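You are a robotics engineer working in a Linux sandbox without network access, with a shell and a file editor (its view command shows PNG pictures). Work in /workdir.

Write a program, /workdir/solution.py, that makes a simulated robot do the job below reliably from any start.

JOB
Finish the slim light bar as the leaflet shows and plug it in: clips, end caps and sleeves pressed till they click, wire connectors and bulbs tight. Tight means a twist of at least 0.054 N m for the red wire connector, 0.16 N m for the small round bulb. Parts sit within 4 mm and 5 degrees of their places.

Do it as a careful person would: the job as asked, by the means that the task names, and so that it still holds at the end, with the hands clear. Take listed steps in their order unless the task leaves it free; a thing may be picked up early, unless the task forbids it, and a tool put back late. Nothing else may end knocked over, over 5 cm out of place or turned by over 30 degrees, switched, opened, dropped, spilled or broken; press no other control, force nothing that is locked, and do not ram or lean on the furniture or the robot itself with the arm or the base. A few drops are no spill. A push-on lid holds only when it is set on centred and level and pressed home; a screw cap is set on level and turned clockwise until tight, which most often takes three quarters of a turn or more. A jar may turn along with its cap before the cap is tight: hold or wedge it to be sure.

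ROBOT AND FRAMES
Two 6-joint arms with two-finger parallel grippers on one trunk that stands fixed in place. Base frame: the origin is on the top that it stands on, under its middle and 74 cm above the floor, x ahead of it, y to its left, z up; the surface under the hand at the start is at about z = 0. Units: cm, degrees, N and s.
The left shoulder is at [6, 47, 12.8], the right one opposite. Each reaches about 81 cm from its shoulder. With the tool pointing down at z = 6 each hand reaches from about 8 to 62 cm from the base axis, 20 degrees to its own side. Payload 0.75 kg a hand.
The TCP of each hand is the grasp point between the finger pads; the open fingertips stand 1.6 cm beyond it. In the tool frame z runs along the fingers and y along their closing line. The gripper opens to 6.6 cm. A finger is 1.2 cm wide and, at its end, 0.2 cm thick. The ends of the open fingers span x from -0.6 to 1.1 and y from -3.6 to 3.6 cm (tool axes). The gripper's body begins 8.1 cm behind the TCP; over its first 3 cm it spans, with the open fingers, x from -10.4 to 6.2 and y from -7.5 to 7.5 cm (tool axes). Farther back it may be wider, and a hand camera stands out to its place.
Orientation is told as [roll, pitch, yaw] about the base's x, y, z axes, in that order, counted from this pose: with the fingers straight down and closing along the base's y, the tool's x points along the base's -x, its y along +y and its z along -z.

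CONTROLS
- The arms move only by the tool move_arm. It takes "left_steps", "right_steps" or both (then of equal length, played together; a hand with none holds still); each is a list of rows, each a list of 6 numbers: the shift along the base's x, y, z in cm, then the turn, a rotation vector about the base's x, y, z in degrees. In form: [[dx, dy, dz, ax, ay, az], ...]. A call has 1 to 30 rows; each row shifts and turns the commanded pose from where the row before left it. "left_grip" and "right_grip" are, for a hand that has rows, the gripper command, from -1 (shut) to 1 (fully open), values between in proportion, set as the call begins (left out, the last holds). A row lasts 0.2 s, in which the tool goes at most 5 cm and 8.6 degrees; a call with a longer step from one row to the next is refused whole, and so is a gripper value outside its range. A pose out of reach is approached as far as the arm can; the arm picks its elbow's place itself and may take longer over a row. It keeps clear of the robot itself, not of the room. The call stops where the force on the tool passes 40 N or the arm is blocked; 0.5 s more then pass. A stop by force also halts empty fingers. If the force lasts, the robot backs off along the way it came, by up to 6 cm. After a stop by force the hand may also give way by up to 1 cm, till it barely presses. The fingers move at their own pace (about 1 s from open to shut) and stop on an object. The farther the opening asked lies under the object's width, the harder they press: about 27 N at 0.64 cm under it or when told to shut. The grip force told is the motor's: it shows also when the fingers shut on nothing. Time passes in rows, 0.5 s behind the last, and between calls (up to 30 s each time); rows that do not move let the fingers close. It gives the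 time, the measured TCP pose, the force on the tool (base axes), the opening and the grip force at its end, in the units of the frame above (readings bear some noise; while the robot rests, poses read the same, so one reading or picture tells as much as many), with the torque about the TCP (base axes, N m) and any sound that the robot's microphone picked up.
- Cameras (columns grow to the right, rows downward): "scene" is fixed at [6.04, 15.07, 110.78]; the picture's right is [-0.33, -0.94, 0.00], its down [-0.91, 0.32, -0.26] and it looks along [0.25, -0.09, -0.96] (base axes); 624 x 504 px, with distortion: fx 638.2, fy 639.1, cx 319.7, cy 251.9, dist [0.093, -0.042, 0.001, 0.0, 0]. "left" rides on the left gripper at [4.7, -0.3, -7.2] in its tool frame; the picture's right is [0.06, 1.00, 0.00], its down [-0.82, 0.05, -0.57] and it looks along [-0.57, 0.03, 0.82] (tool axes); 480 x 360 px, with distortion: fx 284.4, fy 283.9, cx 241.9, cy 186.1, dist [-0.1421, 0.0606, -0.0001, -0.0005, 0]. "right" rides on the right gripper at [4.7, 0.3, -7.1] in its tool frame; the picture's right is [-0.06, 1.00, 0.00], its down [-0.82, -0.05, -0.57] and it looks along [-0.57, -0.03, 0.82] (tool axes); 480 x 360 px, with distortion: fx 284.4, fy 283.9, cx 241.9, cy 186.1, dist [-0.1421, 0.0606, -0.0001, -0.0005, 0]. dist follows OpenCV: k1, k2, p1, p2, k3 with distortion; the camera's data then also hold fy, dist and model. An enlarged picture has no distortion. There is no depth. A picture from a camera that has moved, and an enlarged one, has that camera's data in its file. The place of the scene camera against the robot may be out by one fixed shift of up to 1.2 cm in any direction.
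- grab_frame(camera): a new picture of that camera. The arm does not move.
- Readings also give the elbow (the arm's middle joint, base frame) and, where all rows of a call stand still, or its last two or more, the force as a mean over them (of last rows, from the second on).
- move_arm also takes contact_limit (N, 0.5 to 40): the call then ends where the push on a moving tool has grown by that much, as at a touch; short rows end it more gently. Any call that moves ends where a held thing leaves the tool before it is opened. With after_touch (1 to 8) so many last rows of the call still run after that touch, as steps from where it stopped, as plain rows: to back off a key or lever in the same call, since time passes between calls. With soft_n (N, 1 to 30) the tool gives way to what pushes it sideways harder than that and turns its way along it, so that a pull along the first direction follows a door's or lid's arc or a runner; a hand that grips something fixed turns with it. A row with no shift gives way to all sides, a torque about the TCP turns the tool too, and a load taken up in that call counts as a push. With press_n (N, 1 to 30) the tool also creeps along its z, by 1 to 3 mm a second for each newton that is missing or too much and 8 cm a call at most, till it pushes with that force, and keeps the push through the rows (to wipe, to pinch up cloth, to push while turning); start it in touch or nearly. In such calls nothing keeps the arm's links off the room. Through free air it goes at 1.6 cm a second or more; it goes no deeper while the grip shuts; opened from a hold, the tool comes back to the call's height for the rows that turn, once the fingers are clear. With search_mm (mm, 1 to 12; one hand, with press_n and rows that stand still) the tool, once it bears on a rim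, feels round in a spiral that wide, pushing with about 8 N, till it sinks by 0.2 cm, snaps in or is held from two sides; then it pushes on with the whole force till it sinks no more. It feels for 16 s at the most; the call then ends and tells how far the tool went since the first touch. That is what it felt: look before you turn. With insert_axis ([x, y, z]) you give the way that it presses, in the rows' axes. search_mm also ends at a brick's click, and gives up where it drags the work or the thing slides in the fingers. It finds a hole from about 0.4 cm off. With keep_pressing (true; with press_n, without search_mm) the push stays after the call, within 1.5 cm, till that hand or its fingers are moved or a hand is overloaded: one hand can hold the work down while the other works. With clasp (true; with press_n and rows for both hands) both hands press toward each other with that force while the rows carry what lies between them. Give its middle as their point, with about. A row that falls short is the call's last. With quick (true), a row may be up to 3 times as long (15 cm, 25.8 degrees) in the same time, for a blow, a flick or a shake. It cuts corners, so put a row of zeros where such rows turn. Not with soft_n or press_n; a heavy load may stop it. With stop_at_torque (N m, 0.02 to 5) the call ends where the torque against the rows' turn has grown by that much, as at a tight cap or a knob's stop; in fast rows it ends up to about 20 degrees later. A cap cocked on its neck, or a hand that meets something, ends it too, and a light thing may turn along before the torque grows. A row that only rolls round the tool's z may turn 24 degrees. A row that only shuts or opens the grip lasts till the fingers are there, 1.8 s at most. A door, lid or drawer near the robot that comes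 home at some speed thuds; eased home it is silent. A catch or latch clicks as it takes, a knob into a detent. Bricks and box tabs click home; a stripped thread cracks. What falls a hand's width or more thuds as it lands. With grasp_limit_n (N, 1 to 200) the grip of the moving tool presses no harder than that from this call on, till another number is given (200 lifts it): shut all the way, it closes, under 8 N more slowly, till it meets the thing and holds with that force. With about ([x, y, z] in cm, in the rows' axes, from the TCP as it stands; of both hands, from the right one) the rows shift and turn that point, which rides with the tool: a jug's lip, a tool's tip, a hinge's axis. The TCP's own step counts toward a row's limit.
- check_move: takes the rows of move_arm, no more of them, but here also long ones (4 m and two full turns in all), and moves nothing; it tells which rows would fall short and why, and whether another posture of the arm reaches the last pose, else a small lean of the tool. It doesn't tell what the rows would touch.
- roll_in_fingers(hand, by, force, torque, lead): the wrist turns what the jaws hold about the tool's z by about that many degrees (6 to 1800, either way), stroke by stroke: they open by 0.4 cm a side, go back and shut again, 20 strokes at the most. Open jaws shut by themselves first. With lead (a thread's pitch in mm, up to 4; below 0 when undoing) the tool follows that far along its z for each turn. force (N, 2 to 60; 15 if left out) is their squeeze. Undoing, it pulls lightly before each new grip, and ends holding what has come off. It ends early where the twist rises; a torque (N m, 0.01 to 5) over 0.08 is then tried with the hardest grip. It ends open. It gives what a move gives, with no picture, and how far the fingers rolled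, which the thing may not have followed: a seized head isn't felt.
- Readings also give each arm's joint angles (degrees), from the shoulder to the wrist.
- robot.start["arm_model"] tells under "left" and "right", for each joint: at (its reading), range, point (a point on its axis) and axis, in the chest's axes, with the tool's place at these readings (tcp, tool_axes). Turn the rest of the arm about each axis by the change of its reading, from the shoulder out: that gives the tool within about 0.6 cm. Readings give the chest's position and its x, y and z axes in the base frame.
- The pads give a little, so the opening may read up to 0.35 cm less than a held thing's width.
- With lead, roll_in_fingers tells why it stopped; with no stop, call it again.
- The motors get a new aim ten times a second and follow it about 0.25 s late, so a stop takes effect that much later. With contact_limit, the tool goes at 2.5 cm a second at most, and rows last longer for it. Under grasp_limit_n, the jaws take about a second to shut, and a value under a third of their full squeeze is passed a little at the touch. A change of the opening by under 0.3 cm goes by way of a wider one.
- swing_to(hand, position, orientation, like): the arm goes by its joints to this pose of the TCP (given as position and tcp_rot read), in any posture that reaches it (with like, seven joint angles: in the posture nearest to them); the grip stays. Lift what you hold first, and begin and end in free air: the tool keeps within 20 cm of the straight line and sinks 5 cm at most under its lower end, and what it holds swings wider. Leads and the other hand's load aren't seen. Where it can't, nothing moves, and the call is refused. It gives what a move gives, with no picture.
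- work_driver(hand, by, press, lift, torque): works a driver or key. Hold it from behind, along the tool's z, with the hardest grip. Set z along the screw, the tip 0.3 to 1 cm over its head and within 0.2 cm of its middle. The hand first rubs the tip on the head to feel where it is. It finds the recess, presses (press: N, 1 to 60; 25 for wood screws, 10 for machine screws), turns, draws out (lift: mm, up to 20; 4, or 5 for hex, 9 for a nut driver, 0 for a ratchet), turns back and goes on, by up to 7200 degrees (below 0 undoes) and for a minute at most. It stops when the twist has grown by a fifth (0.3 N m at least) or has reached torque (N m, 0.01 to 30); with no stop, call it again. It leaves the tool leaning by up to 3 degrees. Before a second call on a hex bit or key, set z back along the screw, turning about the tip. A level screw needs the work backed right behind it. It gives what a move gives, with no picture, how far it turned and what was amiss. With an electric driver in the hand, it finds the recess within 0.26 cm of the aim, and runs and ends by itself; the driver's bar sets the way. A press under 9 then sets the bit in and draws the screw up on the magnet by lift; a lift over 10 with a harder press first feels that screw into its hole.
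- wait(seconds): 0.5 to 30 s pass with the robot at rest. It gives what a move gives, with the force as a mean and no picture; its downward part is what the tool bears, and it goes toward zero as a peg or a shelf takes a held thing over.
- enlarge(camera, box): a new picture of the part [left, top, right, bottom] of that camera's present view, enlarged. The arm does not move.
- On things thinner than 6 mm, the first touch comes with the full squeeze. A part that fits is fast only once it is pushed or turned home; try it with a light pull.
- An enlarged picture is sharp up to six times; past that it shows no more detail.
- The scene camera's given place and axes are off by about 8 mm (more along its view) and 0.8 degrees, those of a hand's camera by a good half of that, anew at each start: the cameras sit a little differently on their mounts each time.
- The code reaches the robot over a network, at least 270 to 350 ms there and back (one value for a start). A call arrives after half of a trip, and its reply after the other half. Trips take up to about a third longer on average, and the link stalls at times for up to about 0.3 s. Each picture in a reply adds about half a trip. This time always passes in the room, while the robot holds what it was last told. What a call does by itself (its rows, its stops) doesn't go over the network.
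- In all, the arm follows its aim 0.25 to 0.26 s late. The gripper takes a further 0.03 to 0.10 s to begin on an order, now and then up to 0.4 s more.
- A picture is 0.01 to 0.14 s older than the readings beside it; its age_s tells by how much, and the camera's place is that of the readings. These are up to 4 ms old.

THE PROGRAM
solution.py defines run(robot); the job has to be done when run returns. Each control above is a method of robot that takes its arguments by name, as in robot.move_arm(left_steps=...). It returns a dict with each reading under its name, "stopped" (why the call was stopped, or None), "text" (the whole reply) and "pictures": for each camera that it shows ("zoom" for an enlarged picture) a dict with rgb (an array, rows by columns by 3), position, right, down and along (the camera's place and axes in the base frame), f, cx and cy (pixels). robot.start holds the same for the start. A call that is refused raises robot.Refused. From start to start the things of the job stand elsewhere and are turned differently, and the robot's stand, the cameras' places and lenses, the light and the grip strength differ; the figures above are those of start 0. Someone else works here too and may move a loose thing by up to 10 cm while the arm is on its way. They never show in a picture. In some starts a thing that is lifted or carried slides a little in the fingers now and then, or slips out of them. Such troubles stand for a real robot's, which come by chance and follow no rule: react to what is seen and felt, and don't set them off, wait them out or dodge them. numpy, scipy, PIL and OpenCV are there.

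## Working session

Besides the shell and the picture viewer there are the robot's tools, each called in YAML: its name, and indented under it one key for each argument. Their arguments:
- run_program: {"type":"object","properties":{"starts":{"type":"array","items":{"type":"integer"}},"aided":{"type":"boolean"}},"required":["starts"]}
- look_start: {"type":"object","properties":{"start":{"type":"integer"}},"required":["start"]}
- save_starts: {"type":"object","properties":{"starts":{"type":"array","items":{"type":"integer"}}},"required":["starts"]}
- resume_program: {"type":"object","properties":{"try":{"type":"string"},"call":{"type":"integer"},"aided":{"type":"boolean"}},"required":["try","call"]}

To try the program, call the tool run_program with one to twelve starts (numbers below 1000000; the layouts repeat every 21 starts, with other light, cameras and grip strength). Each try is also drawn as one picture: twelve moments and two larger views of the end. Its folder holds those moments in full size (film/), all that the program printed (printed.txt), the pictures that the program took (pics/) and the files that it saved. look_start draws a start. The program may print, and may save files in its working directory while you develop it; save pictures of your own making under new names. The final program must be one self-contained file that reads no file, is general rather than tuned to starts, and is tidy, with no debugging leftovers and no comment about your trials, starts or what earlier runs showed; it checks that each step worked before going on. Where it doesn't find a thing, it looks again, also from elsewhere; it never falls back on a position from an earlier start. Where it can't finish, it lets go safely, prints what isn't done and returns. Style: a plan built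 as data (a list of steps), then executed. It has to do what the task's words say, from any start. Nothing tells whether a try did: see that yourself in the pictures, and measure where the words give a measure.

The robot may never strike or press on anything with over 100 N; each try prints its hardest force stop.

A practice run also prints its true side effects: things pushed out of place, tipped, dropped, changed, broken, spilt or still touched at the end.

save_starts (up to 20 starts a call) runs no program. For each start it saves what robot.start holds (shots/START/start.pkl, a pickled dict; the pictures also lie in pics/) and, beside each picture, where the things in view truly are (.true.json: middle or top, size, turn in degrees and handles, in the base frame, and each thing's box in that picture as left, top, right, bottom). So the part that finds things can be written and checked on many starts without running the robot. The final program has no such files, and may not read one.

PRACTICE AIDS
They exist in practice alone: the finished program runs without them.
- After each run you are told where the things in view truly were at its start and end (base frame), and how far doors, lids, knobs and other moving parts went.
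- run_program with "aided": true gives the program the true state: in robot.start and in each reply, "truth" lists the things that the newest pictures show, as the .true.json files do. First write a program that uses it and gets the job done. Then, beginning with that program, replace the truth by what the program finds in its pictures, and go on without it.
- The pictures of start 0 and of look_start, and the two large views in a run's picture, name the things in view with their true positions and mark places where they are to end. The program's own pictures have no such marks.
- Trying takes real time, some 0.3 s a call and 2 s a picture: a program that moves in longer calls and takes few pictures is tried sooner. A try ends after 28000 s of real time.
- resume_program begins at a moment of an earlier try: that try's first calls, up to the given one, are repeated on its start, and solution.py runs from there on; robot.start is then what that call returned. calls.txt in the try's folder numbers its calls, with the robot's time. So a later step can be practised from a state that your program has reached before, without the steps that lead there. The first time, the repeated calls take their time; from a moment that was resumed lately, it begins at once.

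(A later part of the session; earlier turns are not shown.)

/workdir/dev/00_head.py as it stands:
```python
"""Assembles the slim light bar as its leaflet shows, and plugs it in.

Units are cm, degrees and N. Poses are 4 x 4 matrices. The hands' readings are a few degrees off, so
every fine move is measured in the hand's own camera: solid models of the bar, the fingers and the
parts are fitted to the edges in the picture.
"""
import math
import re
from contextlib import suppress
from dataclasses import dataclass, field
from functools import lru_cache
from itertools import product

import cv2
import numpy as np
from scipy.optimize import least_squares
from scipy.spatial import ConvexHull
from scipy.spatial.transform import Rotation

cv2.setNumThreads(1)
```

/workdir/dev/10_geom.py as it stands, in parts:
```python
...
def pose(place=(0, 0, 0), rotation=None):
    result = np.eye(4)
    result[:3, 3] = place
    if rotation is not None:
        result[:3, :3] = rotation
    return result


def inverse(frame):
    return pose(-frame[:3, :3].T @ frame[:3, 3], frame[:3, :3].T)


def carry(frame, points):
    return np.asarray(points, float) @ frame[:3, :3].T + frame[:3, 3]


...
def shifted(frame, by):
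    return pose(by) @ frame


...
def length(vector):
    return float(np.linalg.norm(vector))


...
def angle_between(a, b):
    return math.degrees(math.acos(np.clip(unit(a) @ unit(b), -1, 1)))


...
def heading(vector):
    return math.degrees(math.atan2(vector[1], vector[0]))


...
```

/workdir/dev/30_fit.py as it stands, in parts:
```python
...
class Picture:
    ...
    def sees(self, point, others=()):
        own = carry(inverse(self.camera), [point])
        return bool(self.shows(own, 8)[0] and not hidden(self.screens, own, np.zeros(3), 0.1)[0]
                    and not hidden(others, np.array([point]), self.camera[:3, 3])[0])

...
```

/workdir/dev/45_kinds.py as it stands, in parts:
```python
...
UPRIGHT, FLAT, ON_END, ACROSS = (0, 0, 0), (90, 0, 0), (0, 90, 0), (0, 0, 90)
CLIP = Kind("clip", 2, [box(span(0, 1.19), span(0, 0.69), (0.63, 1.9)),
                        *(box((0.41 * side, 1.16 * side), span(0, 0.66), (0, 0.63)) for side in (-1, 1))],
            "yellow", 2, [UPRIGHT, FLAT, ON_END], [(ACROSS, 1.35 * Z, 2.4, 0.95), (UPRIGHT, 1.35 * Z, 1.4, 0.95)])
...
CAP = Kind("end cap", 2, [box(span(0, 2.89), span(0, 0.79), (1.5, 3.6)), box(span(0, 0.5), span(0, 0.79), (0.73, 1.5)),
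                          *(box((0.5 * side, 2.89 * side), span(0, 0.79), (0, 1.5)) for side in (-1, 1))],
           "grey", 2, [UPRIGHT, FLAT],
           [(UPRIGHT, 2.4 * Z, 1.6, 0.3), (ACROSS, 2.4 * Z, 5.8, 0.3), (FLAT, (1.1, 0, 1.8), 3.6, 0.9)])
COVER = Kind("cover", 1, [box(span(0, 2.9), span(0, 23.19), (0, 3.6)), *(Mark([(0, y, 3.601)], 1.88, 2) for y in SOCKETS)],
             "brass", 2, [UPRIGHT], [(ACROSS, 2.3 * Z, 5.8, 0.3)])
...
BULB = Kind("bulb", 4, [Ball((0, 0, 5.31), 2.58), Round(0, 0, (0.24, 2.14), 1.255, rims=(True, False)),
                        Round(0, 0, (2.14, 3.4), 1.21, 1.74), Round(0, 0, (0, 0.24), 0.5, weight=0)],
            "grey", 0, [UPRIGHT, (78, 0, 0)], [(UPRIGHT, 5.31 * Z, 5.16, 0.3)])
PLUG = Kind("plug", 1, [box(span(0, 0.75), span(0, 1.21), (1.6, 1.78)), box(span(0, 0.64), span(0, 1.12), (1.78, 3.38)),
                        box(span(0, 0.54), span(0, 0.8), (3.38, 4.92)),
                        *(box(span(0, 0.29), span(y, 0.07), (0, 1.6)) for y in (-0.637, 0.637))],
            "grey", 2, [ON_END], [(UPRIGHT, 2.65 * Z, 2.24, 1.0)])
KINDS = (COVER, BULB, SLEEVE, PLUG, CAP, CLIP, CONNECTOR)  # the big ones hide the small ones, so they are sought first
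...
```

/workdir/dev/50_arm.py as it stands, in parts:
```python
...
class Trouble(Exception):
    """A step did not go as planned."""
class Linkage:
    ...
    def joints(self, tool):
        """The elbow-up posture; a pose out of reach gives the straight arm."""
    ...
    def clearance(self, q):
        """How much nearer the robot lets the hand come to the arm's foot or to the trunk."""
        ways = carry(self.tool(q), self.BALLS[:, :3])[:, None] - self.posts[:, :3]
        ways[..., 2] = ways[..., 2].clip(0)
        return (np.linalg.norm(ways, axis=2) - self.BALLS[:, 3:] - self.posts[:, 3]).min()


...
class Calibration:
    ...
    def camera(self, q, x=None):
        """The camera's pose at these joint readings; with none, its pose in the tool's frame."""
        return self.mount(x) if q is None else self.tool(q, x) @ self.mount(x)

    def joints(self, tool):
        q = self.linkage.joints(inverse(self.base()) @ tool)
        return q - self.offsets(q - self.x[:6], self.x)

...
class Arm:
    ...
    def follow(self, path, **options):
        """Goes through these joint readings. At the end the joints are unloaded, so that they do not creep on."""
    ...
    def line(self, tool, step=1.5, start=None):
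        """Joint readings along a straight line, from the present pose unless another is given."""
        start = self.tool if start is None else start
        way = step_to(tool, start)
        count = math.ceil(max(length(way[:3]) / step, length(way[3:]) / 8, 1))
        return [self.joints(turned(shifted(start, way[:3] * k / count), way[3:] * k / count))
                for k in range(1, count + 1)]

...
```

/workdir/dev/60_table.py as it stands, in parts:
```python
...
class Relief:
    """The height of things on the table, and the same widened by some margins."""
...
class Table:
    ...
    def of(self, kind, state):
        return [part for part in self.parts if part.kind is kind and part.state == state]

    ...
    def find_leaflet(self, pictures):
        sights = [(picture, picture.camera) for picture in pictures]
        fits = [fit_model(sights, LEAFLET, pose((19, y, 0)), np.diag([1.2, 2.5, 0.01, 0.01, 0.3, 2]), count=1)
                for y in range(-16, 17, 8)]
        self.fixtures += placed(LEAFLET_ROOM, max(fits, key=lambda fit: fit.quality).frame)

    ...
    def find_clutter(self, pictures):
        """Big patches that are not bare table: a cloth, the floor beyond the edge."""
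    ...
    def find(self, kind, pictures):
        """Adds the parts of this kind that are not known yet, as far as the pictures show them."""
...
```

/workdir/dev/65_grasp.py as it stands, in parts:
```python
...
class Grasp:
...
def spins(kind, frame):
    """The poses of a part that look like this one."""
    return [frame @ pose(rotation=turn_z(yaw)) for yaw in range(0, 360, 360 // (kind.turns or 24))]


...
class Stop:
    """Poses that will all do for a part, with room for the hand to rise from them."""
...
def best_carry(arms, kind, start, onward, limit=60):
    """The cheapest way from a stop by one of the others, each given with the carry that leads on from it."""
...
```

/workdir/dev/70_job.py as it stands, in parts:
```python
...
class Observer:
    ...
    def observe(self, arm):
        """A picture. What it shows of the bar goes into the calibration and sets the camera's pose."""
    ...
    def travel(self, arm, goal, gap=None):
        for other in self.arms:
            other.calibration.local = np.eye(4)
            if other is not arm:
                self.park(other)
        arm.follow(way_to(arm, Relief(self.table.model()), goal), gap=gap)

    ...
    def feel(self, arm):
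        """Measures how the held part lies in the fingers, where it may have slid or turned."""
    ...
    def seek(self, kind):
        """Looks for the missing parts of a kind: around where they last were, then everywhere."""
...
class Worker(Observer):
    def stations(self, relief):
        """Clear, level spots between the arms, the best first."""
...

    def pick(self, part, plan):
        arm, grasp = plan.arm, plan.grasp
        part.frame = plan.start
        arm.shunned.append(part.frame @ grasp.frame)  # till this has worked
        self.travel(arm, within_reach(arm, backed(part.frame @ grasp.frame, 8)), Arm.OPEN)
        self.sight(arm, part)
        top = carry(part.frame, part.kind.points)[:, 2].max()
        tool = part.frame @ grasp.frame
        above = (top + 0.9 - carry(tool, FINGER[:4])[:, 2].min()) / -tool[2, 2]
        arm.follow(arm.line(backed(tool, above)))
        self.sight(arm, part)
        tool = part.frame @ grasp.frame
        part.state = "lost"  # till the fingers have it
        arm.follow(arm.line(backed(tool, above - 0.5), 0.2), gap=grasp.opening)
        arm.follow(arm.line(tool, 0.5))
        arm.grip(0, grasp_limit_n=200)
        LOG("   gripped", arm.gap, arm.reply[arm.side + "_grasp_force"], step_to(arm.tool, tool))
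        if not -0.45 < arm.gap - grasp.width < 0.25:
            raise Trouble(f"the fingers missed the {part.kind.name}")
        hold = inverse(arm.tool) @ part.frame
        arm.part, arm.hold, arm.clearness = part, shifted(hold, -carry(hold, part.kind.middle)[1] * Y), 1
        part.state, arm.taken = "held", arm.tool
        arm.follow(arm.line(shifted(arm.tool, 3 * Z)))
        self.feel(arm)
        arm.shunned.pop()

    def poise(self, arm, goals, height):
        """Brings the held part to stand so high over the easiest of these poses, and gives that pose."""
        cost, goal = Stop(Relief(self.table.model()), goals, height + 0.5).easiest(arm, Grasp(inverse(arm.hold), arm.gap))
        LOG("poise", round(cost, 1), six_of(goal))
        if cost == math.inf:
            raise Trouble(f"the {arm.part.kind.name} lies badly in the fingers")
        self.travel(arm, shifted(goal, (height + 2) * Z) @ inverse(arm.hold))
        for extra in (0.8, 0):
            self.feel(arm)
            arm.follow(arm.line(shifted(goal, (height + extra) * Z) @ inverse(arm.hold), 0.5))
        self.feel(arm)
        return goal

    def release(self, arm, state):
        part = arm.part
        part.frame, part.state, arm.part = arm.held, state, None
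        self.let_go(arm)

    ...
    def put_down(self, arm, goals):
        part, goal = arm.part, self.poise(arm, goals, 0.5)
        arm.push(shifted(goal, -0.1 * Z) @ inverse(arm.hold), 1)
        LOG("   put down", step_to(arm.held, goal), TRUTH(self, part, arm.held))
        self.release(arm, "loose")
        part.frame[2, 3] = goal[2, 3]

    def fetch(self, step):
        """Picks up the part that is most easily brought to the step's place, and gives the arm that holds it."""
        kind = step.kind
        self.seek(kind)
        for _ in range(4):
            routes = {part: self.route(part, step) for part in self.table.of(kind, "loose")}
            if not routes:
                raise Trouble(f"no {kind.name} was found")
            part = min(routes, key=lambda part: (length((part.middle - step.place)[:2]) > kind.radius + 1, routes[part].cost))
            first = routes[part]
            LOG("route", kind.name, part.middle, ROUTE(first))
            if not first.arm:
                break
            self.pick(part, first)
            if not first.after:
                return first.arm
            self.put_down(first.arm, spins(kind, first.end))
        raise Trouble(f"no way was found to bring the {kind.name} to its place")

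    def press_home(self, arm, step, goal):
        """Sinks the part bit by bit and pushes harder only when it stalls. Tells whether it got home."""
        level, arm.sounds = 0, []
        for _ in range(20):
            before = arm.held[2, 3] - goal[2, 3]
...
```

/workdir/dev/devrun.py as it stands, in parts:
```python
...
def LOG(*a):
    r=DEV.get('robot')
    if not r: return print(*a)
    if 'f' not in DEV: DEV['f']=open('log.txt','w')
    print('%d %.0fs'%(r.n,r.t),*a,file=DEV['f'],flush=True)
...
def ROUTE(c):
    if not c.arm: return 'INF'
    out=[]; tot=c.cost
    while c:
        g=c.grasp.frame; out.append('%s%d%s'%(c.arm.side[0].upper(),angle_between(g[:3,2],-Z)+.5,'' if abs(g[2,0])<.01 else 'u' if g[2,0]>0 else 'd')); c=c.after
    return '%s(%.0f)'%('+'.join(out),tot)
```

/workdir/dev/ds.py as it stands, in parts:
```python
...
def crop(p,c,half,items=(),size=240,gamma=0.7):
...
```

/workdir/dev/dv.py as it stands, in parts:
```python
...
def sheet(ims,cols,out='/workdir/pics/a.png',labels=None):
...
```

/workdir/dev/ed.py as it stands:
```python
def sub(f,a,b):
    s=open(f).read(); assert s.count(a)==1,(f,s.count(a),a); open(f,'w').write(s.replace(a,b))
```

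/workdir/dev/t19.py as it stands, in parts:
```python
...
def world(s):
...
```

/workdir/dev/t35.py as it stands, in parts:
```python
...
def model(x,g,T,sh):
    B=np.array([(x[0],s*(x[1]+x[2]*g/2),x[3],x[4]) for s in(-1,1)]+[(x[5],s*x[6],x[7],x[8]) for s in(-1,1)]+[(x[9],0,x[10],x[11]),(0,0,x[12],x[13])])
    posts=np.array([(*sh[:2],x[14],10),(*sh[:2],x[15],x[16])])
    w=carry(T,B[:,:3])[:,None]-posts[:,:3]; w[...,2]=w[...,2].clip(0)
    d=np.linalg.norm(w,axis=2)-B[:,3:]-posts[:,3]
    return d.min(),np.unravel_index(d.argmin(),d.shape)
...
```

```bash
cd /workdir/runs; cat 03[3-6]*/log.txt | grep '>>' | sed -E 's/^[0-9]+ [0-9]+s//; s/[-0-9.]+/N/g' | sort | uniq -c | sort -rn | cut -c1-330 | head -30; cd ../dev; cat 20_solids.py 30_fit.py
```

```text
     49        >> move_arm {'heard': 'snap'}
     13        >> move_arm {'heard': 'pop'}
     12        >> move_arm {'stopped': 'stopped in row N (right hand): the force on the tool passed its limit at N N (the readings are from after the stop); the commanded pose is now the measured one'}
      1        >> move_arm {'stopped': 'stopped in row N (right hand): the held thing left the tool; the commanded pose is now the measured one'}
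      1        >> move_arm {'stopped': 'stopped in row N (right hand): the force on the tool passed its limit at N N (the readings are from after the stop); the commanded pose is now the measured one', 'heard': 'snap'}
      1        >> move_arm {'stopped': 'stopped in row N (left hand): the force on the tool passed its limit at N N (the readings are from after the stop); the commanded pose is now the measured one'}


# ---------------------------------------------------------------- solid models

def line_points(a, b, step):
    count = int(np.clip(length(b - a) / step, 2, 400))
    share = (np.arange(count)[:, None] + 0.5) / count
    return a + share * (b - a), np.tile(unit(b - a), (count, 1))


def circle_points(centre, u, v, radius, step):
    count = int(np.clip(2 * math.pi * radius / step, 8, 300))
    angle = np.arange(count)[:, None] * 2 * math.pi / count
    return centre + radius * (np.cos(angle) * u + np.sin(angle) * v), np.cos(angle) * v - np.sin(angle) * u


class Solid:
    """A convex body. It hides what lies behind it and shows edges, each with the weight given."""

    def __init__(self, corners, weight=1.0):
        self.corners = np.asarray(corners, float)
        self.weight = weight
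        self.hull = ConvexHull(self.corners)
        self.planes = np.unique(self.hull.equations.round(6), axis=0)
        self.centre = self.corners.mean(0)
        self.radius = np.linalg.norm(self.corners - self.centre, axis=1).max()
        sides = {tuple(sorted(pair)) for face in self.hull.simplices for pair in zip(face, np.roll(face, 1))}
        self.skin = np.vstack([self.corners] + [line_points(*self.corners[list(pair)], 0.6)[0] for pair in sides
                                                if len(self.corners) <= 12])

    def hides(self, points, eye, margin=-0.015):
        rays = eye - points
        near = np.linalg.norm(np.cross(self.centre - points, unit(rays)), axis=1) < self.radius + max(margin, 0)
        depth = points[near] @ self.planes[:, :3].T + self.planes[:, 3] - margin
        rate = rays[near] @ self.planes[:, :3].T
        share = -depth / np.where(np.abs(rate) < 1e-9, 1e-9, rate)
        enter = np.where(rate < 0, share, 0).max(1, initial=0)
        leave = np.where(rate >= 0, share, 1).min(1, initial=1)
        near[near] = enter < leave
        return near

    def edges(self, eye, step):
        """Yields points, tangents and whether they lie on the body's outline as seen from the eye."""
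        faces = self.hull.equations
        front = faces[:, :3] @ eye + faces[:, 3] > 0
        for i, neighbours in enumerate(self.hull.neighbors):
            for k, j in enumerate(neighbours):
                if j > i and (front[i] or front[j]) and faces[i, :3] @ faces[j, :3] < 0.95:
                    a, b = self.corners[np.delete(self.hull.simplices[i], k)]
                    yield *line_points(a, b, step), front[i] != front[j]


def box(x, y, z, weight=1.0):
    return Solid(list(product(x, y, z)), weight)


class Round(Solid):
    """A cylinder or cone that stands along z."""

    def __init__(self, x, y, z, radius, top_radius=None, weight=1.0, rims=(True, True)):
        self.ends = np.array([[x, y, z[0]], [x, y, z[1]]], float)
        self.radii = (radius, top_radius or radius)
        self.rims = rims
        ring = np.array([turn(Z * a)[:, 0] for a in range(0, 360, 15)])
        super().__init__(np.vstack([e + r * ring for e, r in zip(self.ends, self.radii)]), weight)

    def edges(self, eye, step):
        height = self.ends[1, 2] - self.ends[0, 2]
        slope = (self.radii[0] - self.radii[1]) / height
        offset = eye - self.ends[0]
        limit = self.radii[0] - slope * offset[2]
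        for end, radius, shown, side in zip(self.ends, self.radii, self.rims, (-1, 1)):
            if shown:
                points, tangents = circle_points(end, X, Y, radius, step)
                wall = unit(points - end) @ offset > limit
                face = side * (eye - end)[2] > 0
                yield points[wall != face], tangents[wall != face], True
                yield points[wall & face], tangents[wall & face], False
        if abs(limit) < length(offset[:2]):
            spread = math.degrees(math.acos(limit / length(offset[:2])))
            for side in (-spread, spread):
                out = turn(Z * (heading(offset) + side))[:, 0]
                yield *line_points(self.ends[0] + self.radii[0] * out, self.ends[1] + self.radii[1] * out, step), True


class Tube(Round):
    """A thin ring: one can look into it from either end."""

    def hides(self, points, eye, margin=-0.015):
        rays, end = eye - points, self.ends[int(eye[2] > self.centre[2])]
        through = points + rays * ((end[2] - points[:, 2]) / np.where(rays[:, 2] == 0, 1e-9, rays[:, 2]))[:, None]
        return super().hides(points, eye, margin) & (np.linalg.norm(through - end, axis=1) > self.radii[0] - 0.1)


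class Ball(Solid):
    def __init__(self, centre, radius, weight=1.0):
        grid = [turn(Z * a) @ turn(Y * b)[:, 2] for a in range(0, 360, 30) for b in range(0, 181, 30)]
        super().__init__(np.asarray(centre) + radius * np.array(grid), weight)
        self.centre, self.radius = np.asarray(centre, float), radius

    def edges(self, eye, step):
        way = unit(eye - self.centre)
        sine = self.radius / length(eye - self.centre)
        u = unit(np.cross(way, (0.3, 0.8, 0.1)))
        yield *circle_points(self.centre + way * self.radius * sine, u, np.cross(way, u),
                             self.radius * math.sqrt(1 - sine ** 2), step), True


class Mark:
    """A line on a surface, such as the rim of a hole: a level circle, or a chain of corners."""

    def __init__(self, corners, radius=None, weight=1.0):
        self.corners, self.radius, self.weight = np.array(corners, float), radius, weight
        self.centre, self.skin = self.corners.mean(0), np.zeros((0, 3))

    def hides(self, points, eye, margin=0):
        return np.zeros(len(points), bool)

    def edges(self, eye, step):
        if self.radius:
            yield *circle_points(self.centre, X, Y, self.radius, step), False
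        for a, b in zip(self.corners, self.corners[1:]):
            yield *line_points(a, b, step), False


def rectangle(x, y, z, weight=1.0):
    return Mark([(x[i], y[j], z) for i, j in ((0, 0), (0, 1), (1, 1), (1, 0), (0, 0))], weight=weight)


def placed(solids, frame=None):
    """A model: a list of solids, each with the pose of the frame that it is told in."""
    return [(solid, np.eye(4) if frame is None else frame) for solid in solids]


def moved(model, frame):
    return [(solid, frame @ own) for solid, own in model]


def hidden(model, points, eye, margin=-0.015):
    result = np.zeros(len(points), bool)
    for solid, frame in model:
        back = inverse(frame)
        result |= solid.hides(carry(back, points), carry(back, eye), margin)
    return result


# ---------------------------------------------------------------- pictures and edge fitting

class Picture:
    """A camera picture. Points are told in the camera's axes: right, down, along."""

    def __init__(self, data):
        self.rgb = np.asarray(data["rgb"], np.float32)
        self.size = np.array(self.rgb.shape[1::-1])
        self.focus = np.array([data["f"], data.get("fy", data["f"])])
        self.centre = np.array([data["cx"], data["cy"]]) - 0.5
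        self.dist = np.array(data.get("dist", np.zeros(5)), float)
        axes = np.column_stack([data["right"], data["down"], data["along"]])
        self.told = pose(data["position"], Rotation.from_matrix(axes).as_matrix())
        self.smooth = cv2.GaussianBlur(self.rgb, (0, 0), 0.7)
        self.screens = []  # a model of what stands before this camera: fingers, a held part
        self.camera = self.told  # its pose in the frame that it is used in
        self.tints = None  # the chroma of the table's wood and of the board, as this camera sees them
        self.fields = {}

    def project(self, points):
        x, y = np.moveaxis(points[..., :2] / np.maximum(points[..., 2:], 0.5), -1, 0)
        k1, k2, p1, p2, k3 = self.dist
        r2 = np.minimum(x * x + y * y, 2.0)
        gain = 1 + r2 * (k1 + r2 * (k2 + r2 * k3))
        bent = np.stack([x * gain + 2 * p1 * x * y + p2 * (r2 + 2 * x * x),
                         y * gain + 2 * p2 * x * y + p1 * (r2 + 2 * y * y)], -1)
        return bent * self.focus + self.centre

    def rays(self, pixels):
        flat = (np.asarray(pixels, float).reshape(-1, 1, 2) - self.centre) / self.focus
        flat = cv2.undistortPoints(flat, np.eye(3), self.dist).reshape(-1, 2)
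        return np.c_[flat, np.ones(len(flat))]

    def shows(self, points, border=3):
        pixels = self.project(points)
        return (points[..., 2] > 1) & np.all((pixels > border) & (pixels < self.size - 1 - border), -1)

    def covered(self, model, in_camera, margin=0):
        """The pixels that the solids of a model cover."""
        mask = np.zeros(self.size[::-1], np.uint8)
        for solid, frame in model:
            points = carry(in_camera @ frame, solid.skin)
            points = points[(points[:, 2] > 0.5) & (np.linalg.norm(points[:, :2], axis=1) < 1.41 * points[:, 2])]
            if len(points):
                cv2.fillConvexPoly(mask, cv2.convexHull(self.project(points).round().astype(np.int32)), 1)
        return cv2.dilate(mask, np.ones((2 * margin + 1,) * 2)) > 0

    def clear(self):
        """1 where nothing stands right before the camera."""
        if self.fields.get("screens") is not self.screens:
            self.fields.update(screens=self.screens, clear=1 - np.float32(self.covered(self.screens, np.eye(4), 5)))
        return self.fields["clear"]

    def sees(self, point, others=()):
        own = carry(inverse(self.camera), [point])
        return bool(self.shows(own, 8)[0] and not hidden(self.screens, own, np.zeros(3), 0.1)[0]
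                    and not hidden(others, np.array([point]), self.camera[:3, 3])[0])

    def chroma(self):
        level = np.log(self.smooth + 4)
        return level[..., [0, 2]] - level[..., [1]]

    def colour(self, name):
        """How surely each pixel has this colour, judged against those of the bare wood and board."""
        if name not in self.fields:
            wood, board = self.tints
            red, blue = np.moveaxis((self.chroma() - wood) * 0.4 / length(board - wood), -1, 0)
            yellow = np.minimum(-0.72 * red - 0.69 * blue - 0.05, 0.2 - red) / 0.04
            measure = {"red": np.minimum(red - 0.2, blue + 0.4 * red + 0.05) / 0.08,
                       "yellow": yellow,
                       "brass": np.maximum(yellow, (self.smooth[..., 1] - 244) / 6),
                       "bare": (0.09 - np.minimum(np.hypot(red, blue), np.hypot(red + 0.28, blue - 0.29))) / 0.04,
                       "grey": (0.085 - np.hypot(red + 0.135, blue - 0.205)) / 0.04}[name]
            self.fields[name] = np.clip(measure + 0.5, 0, 1).astype(np.float32)
        return self.fields[name]

    def directions(self, blur):
        """Edge directions as doubled angles, so that texture cancels out when they are blurred."""
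        if 0 not in self.fields:
            gx, gy = (cv2.Sobel(self.smooth, cv2.CV_32F, *d) / 8 for d in ((1, 0), (0, 1)))
            level = cv2.GaussianBlur(self.rgb.mean(2), (0, 0), 2) + 25
            power = (gx * gx + gy * gy).sum(2) + (0.045 * level) ** 2
            self.fields[0] = np.dstack([(gx * gx - gy * gy).sum(2), 2 * (gx * gy).sum(2)]) / power[..., None]
        if blur not in self.fields:
            self.fields[blur] = cv2.GaussianBlur(self.fields[0], (0, 0), blur) * math.hypot(1, blur / 1.5)
        return self.fields[blur]


def sampled(image, pixels):
    return cv2.remap(image, pixels.astype(np.float32), None, cv2.INTER_LINEAR, borderMode=cv2.BORDER_REPLICATE)


class Outline:
    """The edges of a model that one picture shows, as points with tangents in the model's frame."""

    def __init__(self, picture, model, in_camera, others=(), spacing=4, border=3):
        self.picture = picture
        eye = inverse(in_camera)[:3, 3]
        rows = [np.zeros((0, 12))]
        for solid, frame in model:
            if solid.weight > 0:
                own_eye = carry(inverse(frame), eye)
                reach = np.clip(length(own_eye - solid.centre), 4, abs(own_eye[2]) + 10)
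                for points, tangents, outer in solid.edges(own_eye, spacing * reach / picture.focus[0]):
                    points = carry(frame, points)
                    rows.append(np.c_[points, tangents @ frame[:3, :3].T, points - carry(frame, solid.centre),
                                      np.tile([outer, solid.weight, len(rows)], (len(points), 1))])
        rows = np.vstack(rows)
        rows = rows[picture.shows(carry(in_camera, rows[:, :3]), border)]
        rows = rows[~hidden(picture.screens, carry(in_camera, rows[:, :3]), np.zeros(3), 0.05)]
        rows = rows[~hidden(model, rows[:, :3], eye)]
        rows = rows[~hidden(others, rows[:, :3], eye)]
        self.points, self.tangents, self.outward = rows[:, :3], rows[:, 3:6], rows[:, 6:9]
        self.outer = rows[:, 9] > 0
        self.edge = rows[:, 11].astype(int)
        self.weights = rows[:, 10] / np.sqrt(1 + np.bincount(self.edge)[self.edge] / 25)

    def linearised(self, in_camera, basis):
        """Pixels, outward edge normals, and how the pixels move with each column of the basis."""
        def at(points):
            return self.picture.project(carry(in_camera, points))
        pixels = at(self.points)
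        normals = unit(at(self.points + 0.01 * self.tangents) - pixels) @ np.array([[0, 1], [-1, 0]])
        normals *= np.where(((at(self.points + 0.01 * unit(self.outward)) - pixels) * normals).sum(1) < 0, -1, 1)[:, None]
        rates = [(at(self.points + 1e-3 * (b[:3] + np.cross(np.radians(b[3:]), self.points))) - pixels) * 1e3
                 for b in basis.T]
        return pixels, normals, np.stack(rates, -1)

    def nearest_edges(self, pixels, normals, reach, colour=None):
        """For each point, the distance along its normal to the likeliest edge, and that edge's strength."""
        steps = np.arange(-2.5 * reach - 2, 2.5 * reach + 2.1, 0.5)
        line = pixels[:, None] + steps[None, :, None] * normals[:, None]
        side = normals[:, None, ::-1] * (1.2, -1.2)
        profile = sum(sampled(self.picture.smooth, line + k * side) for k in (-1, 0, 1)) / 3
        slope = np.linalg.norm(profile[:, 2:] - profile[:, :-2], axis=2)
        before, here, after = slope[:, :-2], slope[:, 1:-1], slope[:, 2:]
        place = steps[2:-2] + 0.25 * (after - before) / np.maximum(2 * here - before - after, 1e-3)
        strength = here ** 2 / (here ** 2 + (0.045 * (profile[:, 2:-2].mean(2) + 25)) ** 2)
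        strength *= (here >= before) & (here > after)
        if colour is not None:
            mask = self.picture.colour(colour)
            inside, outside = (sampled(mask, line[:, 2:-2] + k * normals[:, None]) for k in (-2.5, 2.5))
            strength *= np.where(self.outer[:, None], 0.15 + 0.85 * inside * (1 - 0.7 * outside), 0.3 + 0.7 * inside)
        best = (strength * np.exp(-0.5 * np.minimum(np.abs(place / reach), 9) ** 2)).argmax(1)
        rows = np.arange(len(pixels))
        return np.clip(place[rows, best], steps[0], steps[-1]), strength[rows, best]


@dataclass
class Fit:
    frame: np.ndarray  # the model's pose
    extent: float  # a weighted count of the edge points that should show
    support: float  # the same of those that were found
    information: np.ndarray  # what the edges tell of a small motion in the model's frame
    strain: float = 0.0  # how far it lies from the guess, in standard deviations

    @property
    def quality(self):
        return self.support / max(self.extent, 1e-9)


def refine(sights, model, guess, basis, start, reaches, others=(), colour=None):
    """Pulls the model onto the nearest edges. The pose is guess @ motion(basis @ x), x about 1 in size."""
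    x = np.array(start, float)
    for index, reach in enumerate(reaches):
        frame = guess @ motion(basis @ x)
        if index % 3 == 0:
            around = moved(others, inverse(frame))
            outlines = [Outline(picture, model, inverse(camera) @ frame, around) for picture, camera in sights]
        parts = []
        for outline, (_, camera) in zip(outlines, sights):
            if len(outline.points):
                pixels, normals, rates = outline.linearised(inverse(camera) @ frame, np.eye(6))
                offsets, strengths = outline.nearest_edges(pixels, normals, reach, colour)
                parts.append(np.c_[np.einsum("ni,nik->nk", normals, rates), offsets, strengths, outline.weights])
        if not parts:
            return Fit(guess, 0, 0, np.zeros((6, 6)))
        parts = np.vstack(parts)
        slopes, offsets, strengths, weights = parts[:, :6], parts[:, 6], parts[:, 7], parts[:, 8]
        rates, step = slopes @ basis, np.zeros(len(x))
        for _ in range(4):
            trust = 0.5 * weights * strengths / (1 + ((offsets - rates @ step) / (0.8 * reach)) ** 2) ** 2
            normal = rates.T @ (rates * trust[:, None]) + np.eye(len(x))
            step = np.linalg.solve(normal, rates.T @ (trust * offsets) - x)
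        x += step
    support = float(weights @ (strengths * np.exp(-0.5 * (offsets - rates @ step) ** 2)))
    return Fit(guess @ motion(basis @ x), weights.sum(), support, slopes.T @ (slopes * trust[:, None]), length(x))


def search(sights, model, guess, basis, others=(), count=3):
    """Tries many poses against blurred edges, ever finer, and gives the best few that differ."""
    random = np.random.default_rng(0)
    views = []
    for picture, camera in sights:
        outline = Outline(picture, model, inverse(camera) @ guess, moved(others, inverse(guess)), border=-10)
        if len(outline.points):
            pick = random.choice(len(outline.points), 250, p=outline.weights / outline.weights.sum())
            pixels, normals, rates = (a[pick] for a in outline.linearised(inverse(camera) @ guess, basis))
            doubled = np.c_[normals[:, 0] ** 2 - normals[:, 1] ** 2, 2 * normals.prod(1)]
            views.append((picture, pixels, rates, doubled))
    if not views:
        return []
    rates = np.vstack([view[2].reshape(-1, basis.shape[1]) for view in views])
    power, axes = np.linalg.eigh(rates.T @ rates / len(rates))
    spread = np.sqrt(np.maximum(power, 1e-9))  # pixels for each unit of x, along these axes
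    xs = random.normal(size=(4000, len(power))) * 1.2
    blur = float(np.clip(round(spread.max() / 4), 2, 6))
    while True:
        score = -0.002 * (xs ** 2).sum(1)
        for picture, pixels, rates, doubled in views:
            spots = pixels + (xs @ rates.reshape(-1, len(power)).T).reshape(len(xs), -1, 2)
            score += np.einsum("hnk,nk->h", sampled(picture.directions(blur), spots), doubled) / len(pixels)
        best = []
        for x in xs[np.argsort(-score)[:300]]:
            if len(best) < 25 and all(length((x - b) @ axes * spread) > 0.7 * blur for b in best):
                best.append(x)
        if blur < 1.5:
            return best[:count]
        noise = random.normal(size=(len(best), 1500 // len(best), len(power))) * np.minimum(0.6 * blur / spread, 0.6)
        noise[:, 0] = 0
        xs = (np.array(best)[:, None] + noise @ axes.T).reshape(-1, len(power))
        blur = round(blur * 0.7, 1)


def fit_model(sights, model, guess, basis, others=(), colour=None, count=3):
    """Finds the model near the guess. Each sight is a picture with its camera's pose."""
    starts = [np.zeros(basis.shape[1])] + (search(sights, model, guess, basis, others, count) if count else [])
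    fits = [refine(sights, model, guess, basis, x, (3, 2.5, 2, 1.5, 1.2, 1), others, colour) for x in starts]
    best = max(fits, key=lambda fit: fit.quality - 0.002 * fit.strain ** 2)
    x = np.linalg.lstsq(basis, six_of(inverse(guess) @ best.frame), rcond=None)[0]
    return refine(sights, model, guess, basis, x, (1.5, 1, 1), others, colour)
```

```bash
cd /workdir/dev; cat ed.py; python3 - <<'E'
from ed import sub
sub('00_head.py','from dataclasses import dataclass, field','from dataclasses import dataclass, replace')
sub('70_job.py','''    def pick(self, part, plan):
        arm, grasp = plan.arm, plan.grasp
        part.frame = plan.start
        arm.shunned''','''    def pick(self, arm, part, grasp, slack=0.45):
        """Lifts a loose part, which may turn out narrower than the grasp by the slack."""
        arm.shunned''')
sub('70_job.py','''        if not -0.45 < arm.gap - grasp.width < 0.25:''','''        if not -slack < arm.gap - grasp.width < 0.25:''')
sub('70_job.py','''        arm.follow(arm.line(shifted(arm.tool, 3 * Z)))
        self.feel(arm)
        arm.shunned.pop()
''','''        arm.follow(arm.line(shifted(arm.tool, 3 * Z)))

    def draw_out(self, part):
        """Takes a part that no proper grasp reaches as if it were round, and leaves it on a clear spot."""
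        relief, points = Relief(self.table.model([part])), carry(part.frame, part.kind.points) - part.middle
        width = min(2 * np.linalg.norm(points[:, :2], axis=1).max(), 5.8)
        lump = replace(part.kind, turns=0, grips=[(UPRIGHT, 0.3 * Z, width, 0.9)])
        ends = [(Stop(relief, spins(lump, pose(spot - points[:, 2].min() * Z))), None) for spot in self.stations(relief)[:1]]
        plan = best_carry(self.arms, lump, Stop(relief, spins(lump, pose(part.middle))), ends)
        LOG("draw out", ROUTE(plan))
        if not plan.arm or part.kind in (COVER, PLUG):
            raise Trouble(f"no way was found to bring the {part.kind.name} to its place")
        arm, end = plan.arm, plan.end @ plan.grasp.frame
        self.pick(arm, part, Grasp(inverse(part.frame) @ plan.start @ plan.grasp.frame, width), width - 0.8)
        self.travel(arm, shifted(end, 2.5 * Z))
        self.observe(arm)
        arm.follow(arm.line(shifted(end, 0.1 * Z), 0.5))
        self.release(arm, "lost")
''')
sub('70_job.py','''        self.seek(kind)
        for _ in range(4):
''','''        for _ in range(4):
            self.seek(kind)
''')
sub('70_job.py','''            if not first.arm:
                break
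            self.pick(part, first)
            if not first.after:
                return first.arm
            self.put_down(first.arm, spins(kind, first.end))
        raise Trouble(f"no way was found to bring the {kind.name} to its place")
''','''            if not first.arm:
                self.draw_out(part)
                continue
            part.frame = first.start
            self.pick(first.arm, part, first.grasp)
            self.feel(first.arm)
            first.arm.shunned.pop()
            if not first.after:
                return first.arm
            self.put_down(first.arm, spins(kind, first.end))
        raise Trouble(f"the {kind.name} could not be brought to its place")
''')
E
grep -n "field(" [0-9]*.py; cat > t33.py <<'E'
exec(open('t19.py').read().split("if __name__")[0])
w,o=world(7)
def pick(arm,part,grasp,slack): 
    T=part.frame@grasp.frame; q=arm.joints(T); print(q,arm.linkage.clearance(q),grasp.width,angle_between(T[:3,2],-Z),heading(T[:3,2]),heading(T[:3,1]),T[:3,3]-part.middle); raise SystemExit
w.pick=pick
w.draw_out(w.table.of(CLIP,'loose')[0])
E
python3 t33.py; cat t12.py
```

```text
def sub(f,a,b):
    s=open(f).read(); assert s.count(a)==1,(f,s.count(a),a); open(f,'w').write(s.replace(a,b))
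draw out L35u(16)
[-28.14   2.21 140.56  10.12  71.32  10.68] 0.33695531212054064 2.7511452160872985 34.99999999999999 135.0 44.99999999999999 [ 0.72 -0.72  1.23]
exec(open('ds.py').read())
NAME={'cap':'end cap'}
def world(s):
    P,T=dataset(s); o=pickle.load(open(f'ds{s}.pkl','rb'))['origin']
    for p in P: p.camera=p.cam
    S=[p for p in P if p.tag=='survey']
    for side in('left','right'):
        t=surface_tints([p for p in S if p.side==side])
        for p in P:
            if p.side==side: p.tints=t
    return P,S,T,Table(pose(-o),[(6,47,12.8),(6,-47,12.8)])
if __name__=='__main__':
  for s in map(int,sys.argv[1:]):
    P,S,T,W=world(s); t0=time.time(); W.find_leaflet(S); W.find_clutter(S); out=[f'{s}: leaf {time.time()-t0:.1f}s']
    for k in KINDS:
        t0=time.time(); W.find(k,S); tt=[t for t in T if NAME.get(t['kind'],t['kind'])==k.name]; o=[]
        for p in W.last:
            t=min(tt,key=lambda t:length(t['c']-p.middle)); d=length(t['c']-carry(p.frame,(0,0,t['size'][2]/2))); tl=angle_between(p.frame[:3,2],Z)
            o.append('%.2f'%p.trust+('' if d<0.25 and abs(tl-t['tilt'])<5 else '(d%.1f T%.0f/%d)'%(d,tl,t['tilt']) if d<2 else '(X %.0f,%.0f)'%tuple(p.middle[:2])))
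        out.append(f'{k.name[-4:]} '+' '.join(o)+' [%.0fs]'%(time.time()-t0))
    print(' | '.join(out),flush=True); out=[]
    for p in P:
        if p.kind and p.kind!='cover':
            k=[k for k in KINDS if k.name==NAME.get(p.kind,p.kind)][0]; me=min([q for q in W.parts if q.kind is k],key=lambda q:length(q.middle-p.c))
            FT=[F for ss,t,F in pickle.load(open(f'fit_{p.kind}.pkl','rb'))[0] if ss==s and t['centre']==p.tag['centre']][0]
            if k is PLUG: FT=FT@pose((0,0,-1.6))
            for pics in ([p],[p]+S):
                r=W.identify(k,pics,W.model([me])[1:],(*me.middle[:2],0)); d=r.middle-carry(FT,k.middle); a=angle_between(r.frame[:3,2],FT[:3,2])
                rival=max([q.trust for q in W.last_all if angle_between(q.frame[:3,2],r.frame[:3,2])>40]+[0])/max(r.trust,0.01)
                if length(d)>0.12 or a>3 or rival>0.85 or r.trust<0.5: out.append('%s%d T%d tr%.2f d%s a%.0f riv%.2f'%(k.name[-4:],len(pics),p.tag['tilt'],r.trust,d,a,rival))
    print('     ','; '.join(out),flush=True)
```

```bash
cd /workdir/dev; cat ds.py; sed -i 's/^    for p in P:\n        if p.kind and/XX/' t12.py; python3 - <<'E'
s=open('/workdir/dev/t12.py').read()
s=s.replace("    for p in P:\n        if p.kind and p.kind!='cover':","    for p in P if os.environ.get('CLOSE') else []:\n        if p.kind and p.kind!='cover':")
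open('/workdir/dev/t12.py','w').write(s)
E
(python3 t12.py 16 19 0 1 > o1.txt 2>&1 &  python3 t12.py 5 6 9 11 15 > o2.txt 2>&1; wait); cat o1.txt o2.txt
```

```text
exec(open('dv.py').read())
LAY=(0,1,5,6,9,11,15,16,19)
def dataset(s):
    D=pickle.load(open(f'ds{s}.pkl','rb')); P=[]
    for d in D['pics']:
        p=Picture(d['data']); p.screens=moved(fingers(d['gap']),inverse(d['mount'])); p.cam=d['cam']; p.tag=d['tag']; p.side=d['side']; p.mount=d['mount']; P.append(p)
        if isinstance(p.tag,dict): p.kind=p.tag['name'].split()[-1]; p.c=np.array(p.tag['centre'])-D['origin']
        else: p.kind=None
    T=[dict(t,kind=t['name'].split()[-1],c=np.array(t['centre'])-D['origin']) for t in D['truth'] if 'centre' in t]
    return P,T
def crop(p,c,half,items=(),size=240,gamma=0.7):
    x=carry(inverse(p.cam),c); u,v=p.project(x); h=half*p.focus[0]/x[2]; k=size/2/h
    A=np.array([[k,0,size/2-k*u],[0,k,size/2-k*v]])
    im=cv2.warpAffine((255*(p.rgb/255)**gamma).astype(np.uint8),A,(size,size),flags=cv2.INTER_CUBIC)
    for model,T,col in items:
        o=Outline(p,model,inverse(p.cam)@T,spacing=max(6/k,0.5))
        for a,b in p.project(carry(inverse(p.cam)@T,o.points))@A[:,:2].T+A[:,2]: cv2.circle(im,(int(a*16),int(b*16)),10,col,-1,cv2.LINE_AA,4)
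    return im
16: leaf 2.6s | over 0.92 [1s] | bulb 0.74 0.66 0.66 0.43(X 12,41) 0.24(X -9,-34) 0.20(X 3,37) 0.19(X 15,-45) 0.08(X -14,58) [6s] | eeve 0.77(d0.3 T0/0) 0.75(d0.3 T0/0) 0.75(d0.5 T13/15) 0.72 [1s] | plug 0.62 0.34(X 12,37) 0.24(X 3,37) [3s] |  cap 0.58 0.52(X -11,-23) 0.50(d0.3 T0/0) 0.39(X 11,39) 0.14(X -8,24) [8s] | clip 0.72 0.70 [3s] | ctor 0.83 0.74 [1s]
      
19: leaf 2.4s | over 0.90 [1s] | bulb 0.68 0.68 0.67 0.65 [3s] | eeve 0.78(d0.4 T0/0) 0.75(d0.4 T0/0) 0.70 0.63(d0.3 T0/0) [1s] | plug 0.61 0.22(X -8,44) 0.15(X -10,40) [3s] |  cap 0.61 0.54(d0.4 T13/15) 0.33(X -10,-24) 0.23(X -8,-36) [7s] | clip 0.75 0.70 [4s] | ctor 0.81 0.80 [2s]
      
0: leaf 3.1s | over 0.88 [1s] | bulb 0.74 0.66 0.65 0.51 0.13(X -38,41) 0.10(X -10,-34) 0.10(X -5,59) 0.08(X -12,58) [6s] | eeve 0.83 0.80 0.79 0.78 [1s] | plug 0.65 [1s] |  cap 0.66 0.58 [2s] | clip 0.80 0.72 [3s] | ctor 0.86 0.82 [1s]
      
1: leaf 3.0s | over 0.93 [1s] | bulb 0.76 0.73 0.63 0.59 [3s] | eeve 0.78(d0.3 T0/0) 0.69 0.66 0.59 [1s] | plug 0.55 0.34(X 8,40) 0.26(X 10,-44) [4s] |  cap 0.71 0.62(d0.3 T90/90) [2s] | clip 0.71 0.65 [3s] | ctor 0.85 0.78 [2s]
      
5: leaf 2.7s | over 0.84 [1s] | bulb 0.71 0.69 0.64 0.53 0.24(X 16,-36) 0.23(X -9,-34) 0.22(X 0,34) 0.12(X 13,59) [5s] | eeve 0.79(d0.3 T0/0) 0.76(d0.3 T0/0) 0.66 0.65(d0.3 T0/0) [1s] | plug 0.60 [1s] |  cap 0.65(d0.3 T2/0) 0.57(d0.4 T7/12) [3s] | clip 0.79 0.70 [3s] | ctor 0.83 0.75 [1s]
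      
6: leaf 2.5s | over 0.91 [1s] | bulb 0.72 0.68 0.62 0.60 0.32(X -5,37) [5s] | eeve 0.70 0.69(d0.3 T0/0) 0.68 0.62(d0.3 T0/0) [1s] | plug 0.57 [1s] |  cap 0.80(d0.3 T91/90) 0.53 0.31(X -10,-24) 0.14(X 19,61) 0.11(X 15,61) [6s] | clip 0.85 0.78 [4s] | ctor 0.85 0.73 [1s]
      
9: leaf 2.3s | over 0.89 [1s] | bulb 0.78 0.76 0.75 0.68 [3s] | eeve 0.72(d0.4 T0/0) 0.70 0.70(d0.4 T0/0) 0.59 [1s] | plug 0.55 [1s] |  cap 0.80 0.54(d0.3 T104/105) 0.36(X -2,-29) 0.30(X -11,-24) [7s] | clip 0.81 0.75 [3s] | ctor 0.84 0.79 [1s]
      
11: leaf 3.3s | over 0.91 [1s] | bulb 0.79 0.78 0.76 0.51 0.19(X -9,-34) 0.16(X 20,-33) 0.09(X -38,-16) 0.09(X -36,-1) [5s] | eeve 0.81 0.79 0.78 0.76 [1s] | plug 0.62 [1s] |  cap 0.76 0.70 [3s] | clip 0.82 0.66(d0.4 T5/25) [3s] | ctor 0.84 0.82 [1s]
      
15: leaf 2.2s | over 0.93 [1s] | bulb 0.82 0.75 0.71 0.69 [3s] | eeve 0.79 0.78 0.78 0.59(d0.6 T6/18) [1s] | plug 0.57 0.30(X 10,-39) 0.24(X 12,45) [4s] |  cap 0.64 0.57 [3s] | clip 0.70 0.57 [3s] | ctor 0.77 0.66 [2s]
      
```

```bash
cd /workdir/dev; cat > t38.py <<'E'
exec(open('t12.py').read().split("if __name__")[0])
P,S,T,W=world(16); W.find_leaflet(S); W.find_clutter(S)
for t in T: print(t['name'],t['c'],t['tilt'],t['yaw'])
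ims=[]
for k in KINDS[:5]:
    W.find(k,S)
    for p in W.last:
        if (k is BULB and .4<p.trust<.5) or (k is CAP and .45<p.trust<.54):
            pics=sorted((q for q in S if q.sees(p.middle)),key=lambda q:length(q.camera[:3,3]-p.middle))[:4]
            print(k.name,p.middle,p.trust,angle_between(p.frame[:3,2],Z),len(pics))
            ims+=[crop(q,p.middle,8,[(k.model,p.frame,(0,255,0))],size=330) for q in pics]+[np.zeros((330,330,3),np.uint8)]*(4-len(pics))
sheet(ims,4)
E
python3 t38.py
```

```text
brass cover [-10.    0.    2.7] 0 -90.0
yellow cord clip [-17.1  27.3   0.7] 90 71.0
red wire connector [-19.3   9.4   1.2] 0 60.0
black end cap [ 2.7 37.4  2.4] 13 27.0
yellow cord clip [-5.5 27.5  1.9] 0 -90.0
red wire connector [-12.2  40.4   1.2] 0 -110.0
black end cap [ 15.4 -46.6   1.8] 0 -86.0
brass sleeve [10.  -5.4  2. ] 0 -90.0
small round bulb [11.7 39.4  2.4] 83 -4.0
brass sleeve [ 10.  -13.7   2. ] 0 -90.0
small round bulb [23.2 33.2  4. ] 0 135.0
brass sleeve [ 10. -22.   2.] 0 -90.0
small round bulb [10.  10.5  4.9] 0 -90.0
brass sleeve [  4.7 -41.2   1.7] 15 -27.0
small round bulb [10.   2.2  4.9] 0 -90.0
light bar plug [-12.2 -31.4   1.7] 90 180.0
bulb [12.01 41.4   2.37] 0.431681402197852 77.63788539572128 3
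end cap [-10.87 -22.85   1.71] 0.5229123885463299 90.0052846486144 4
end cap [ 15.11 -46.44   1.85] 0.5019318702506078 0.092774573025644 3
```

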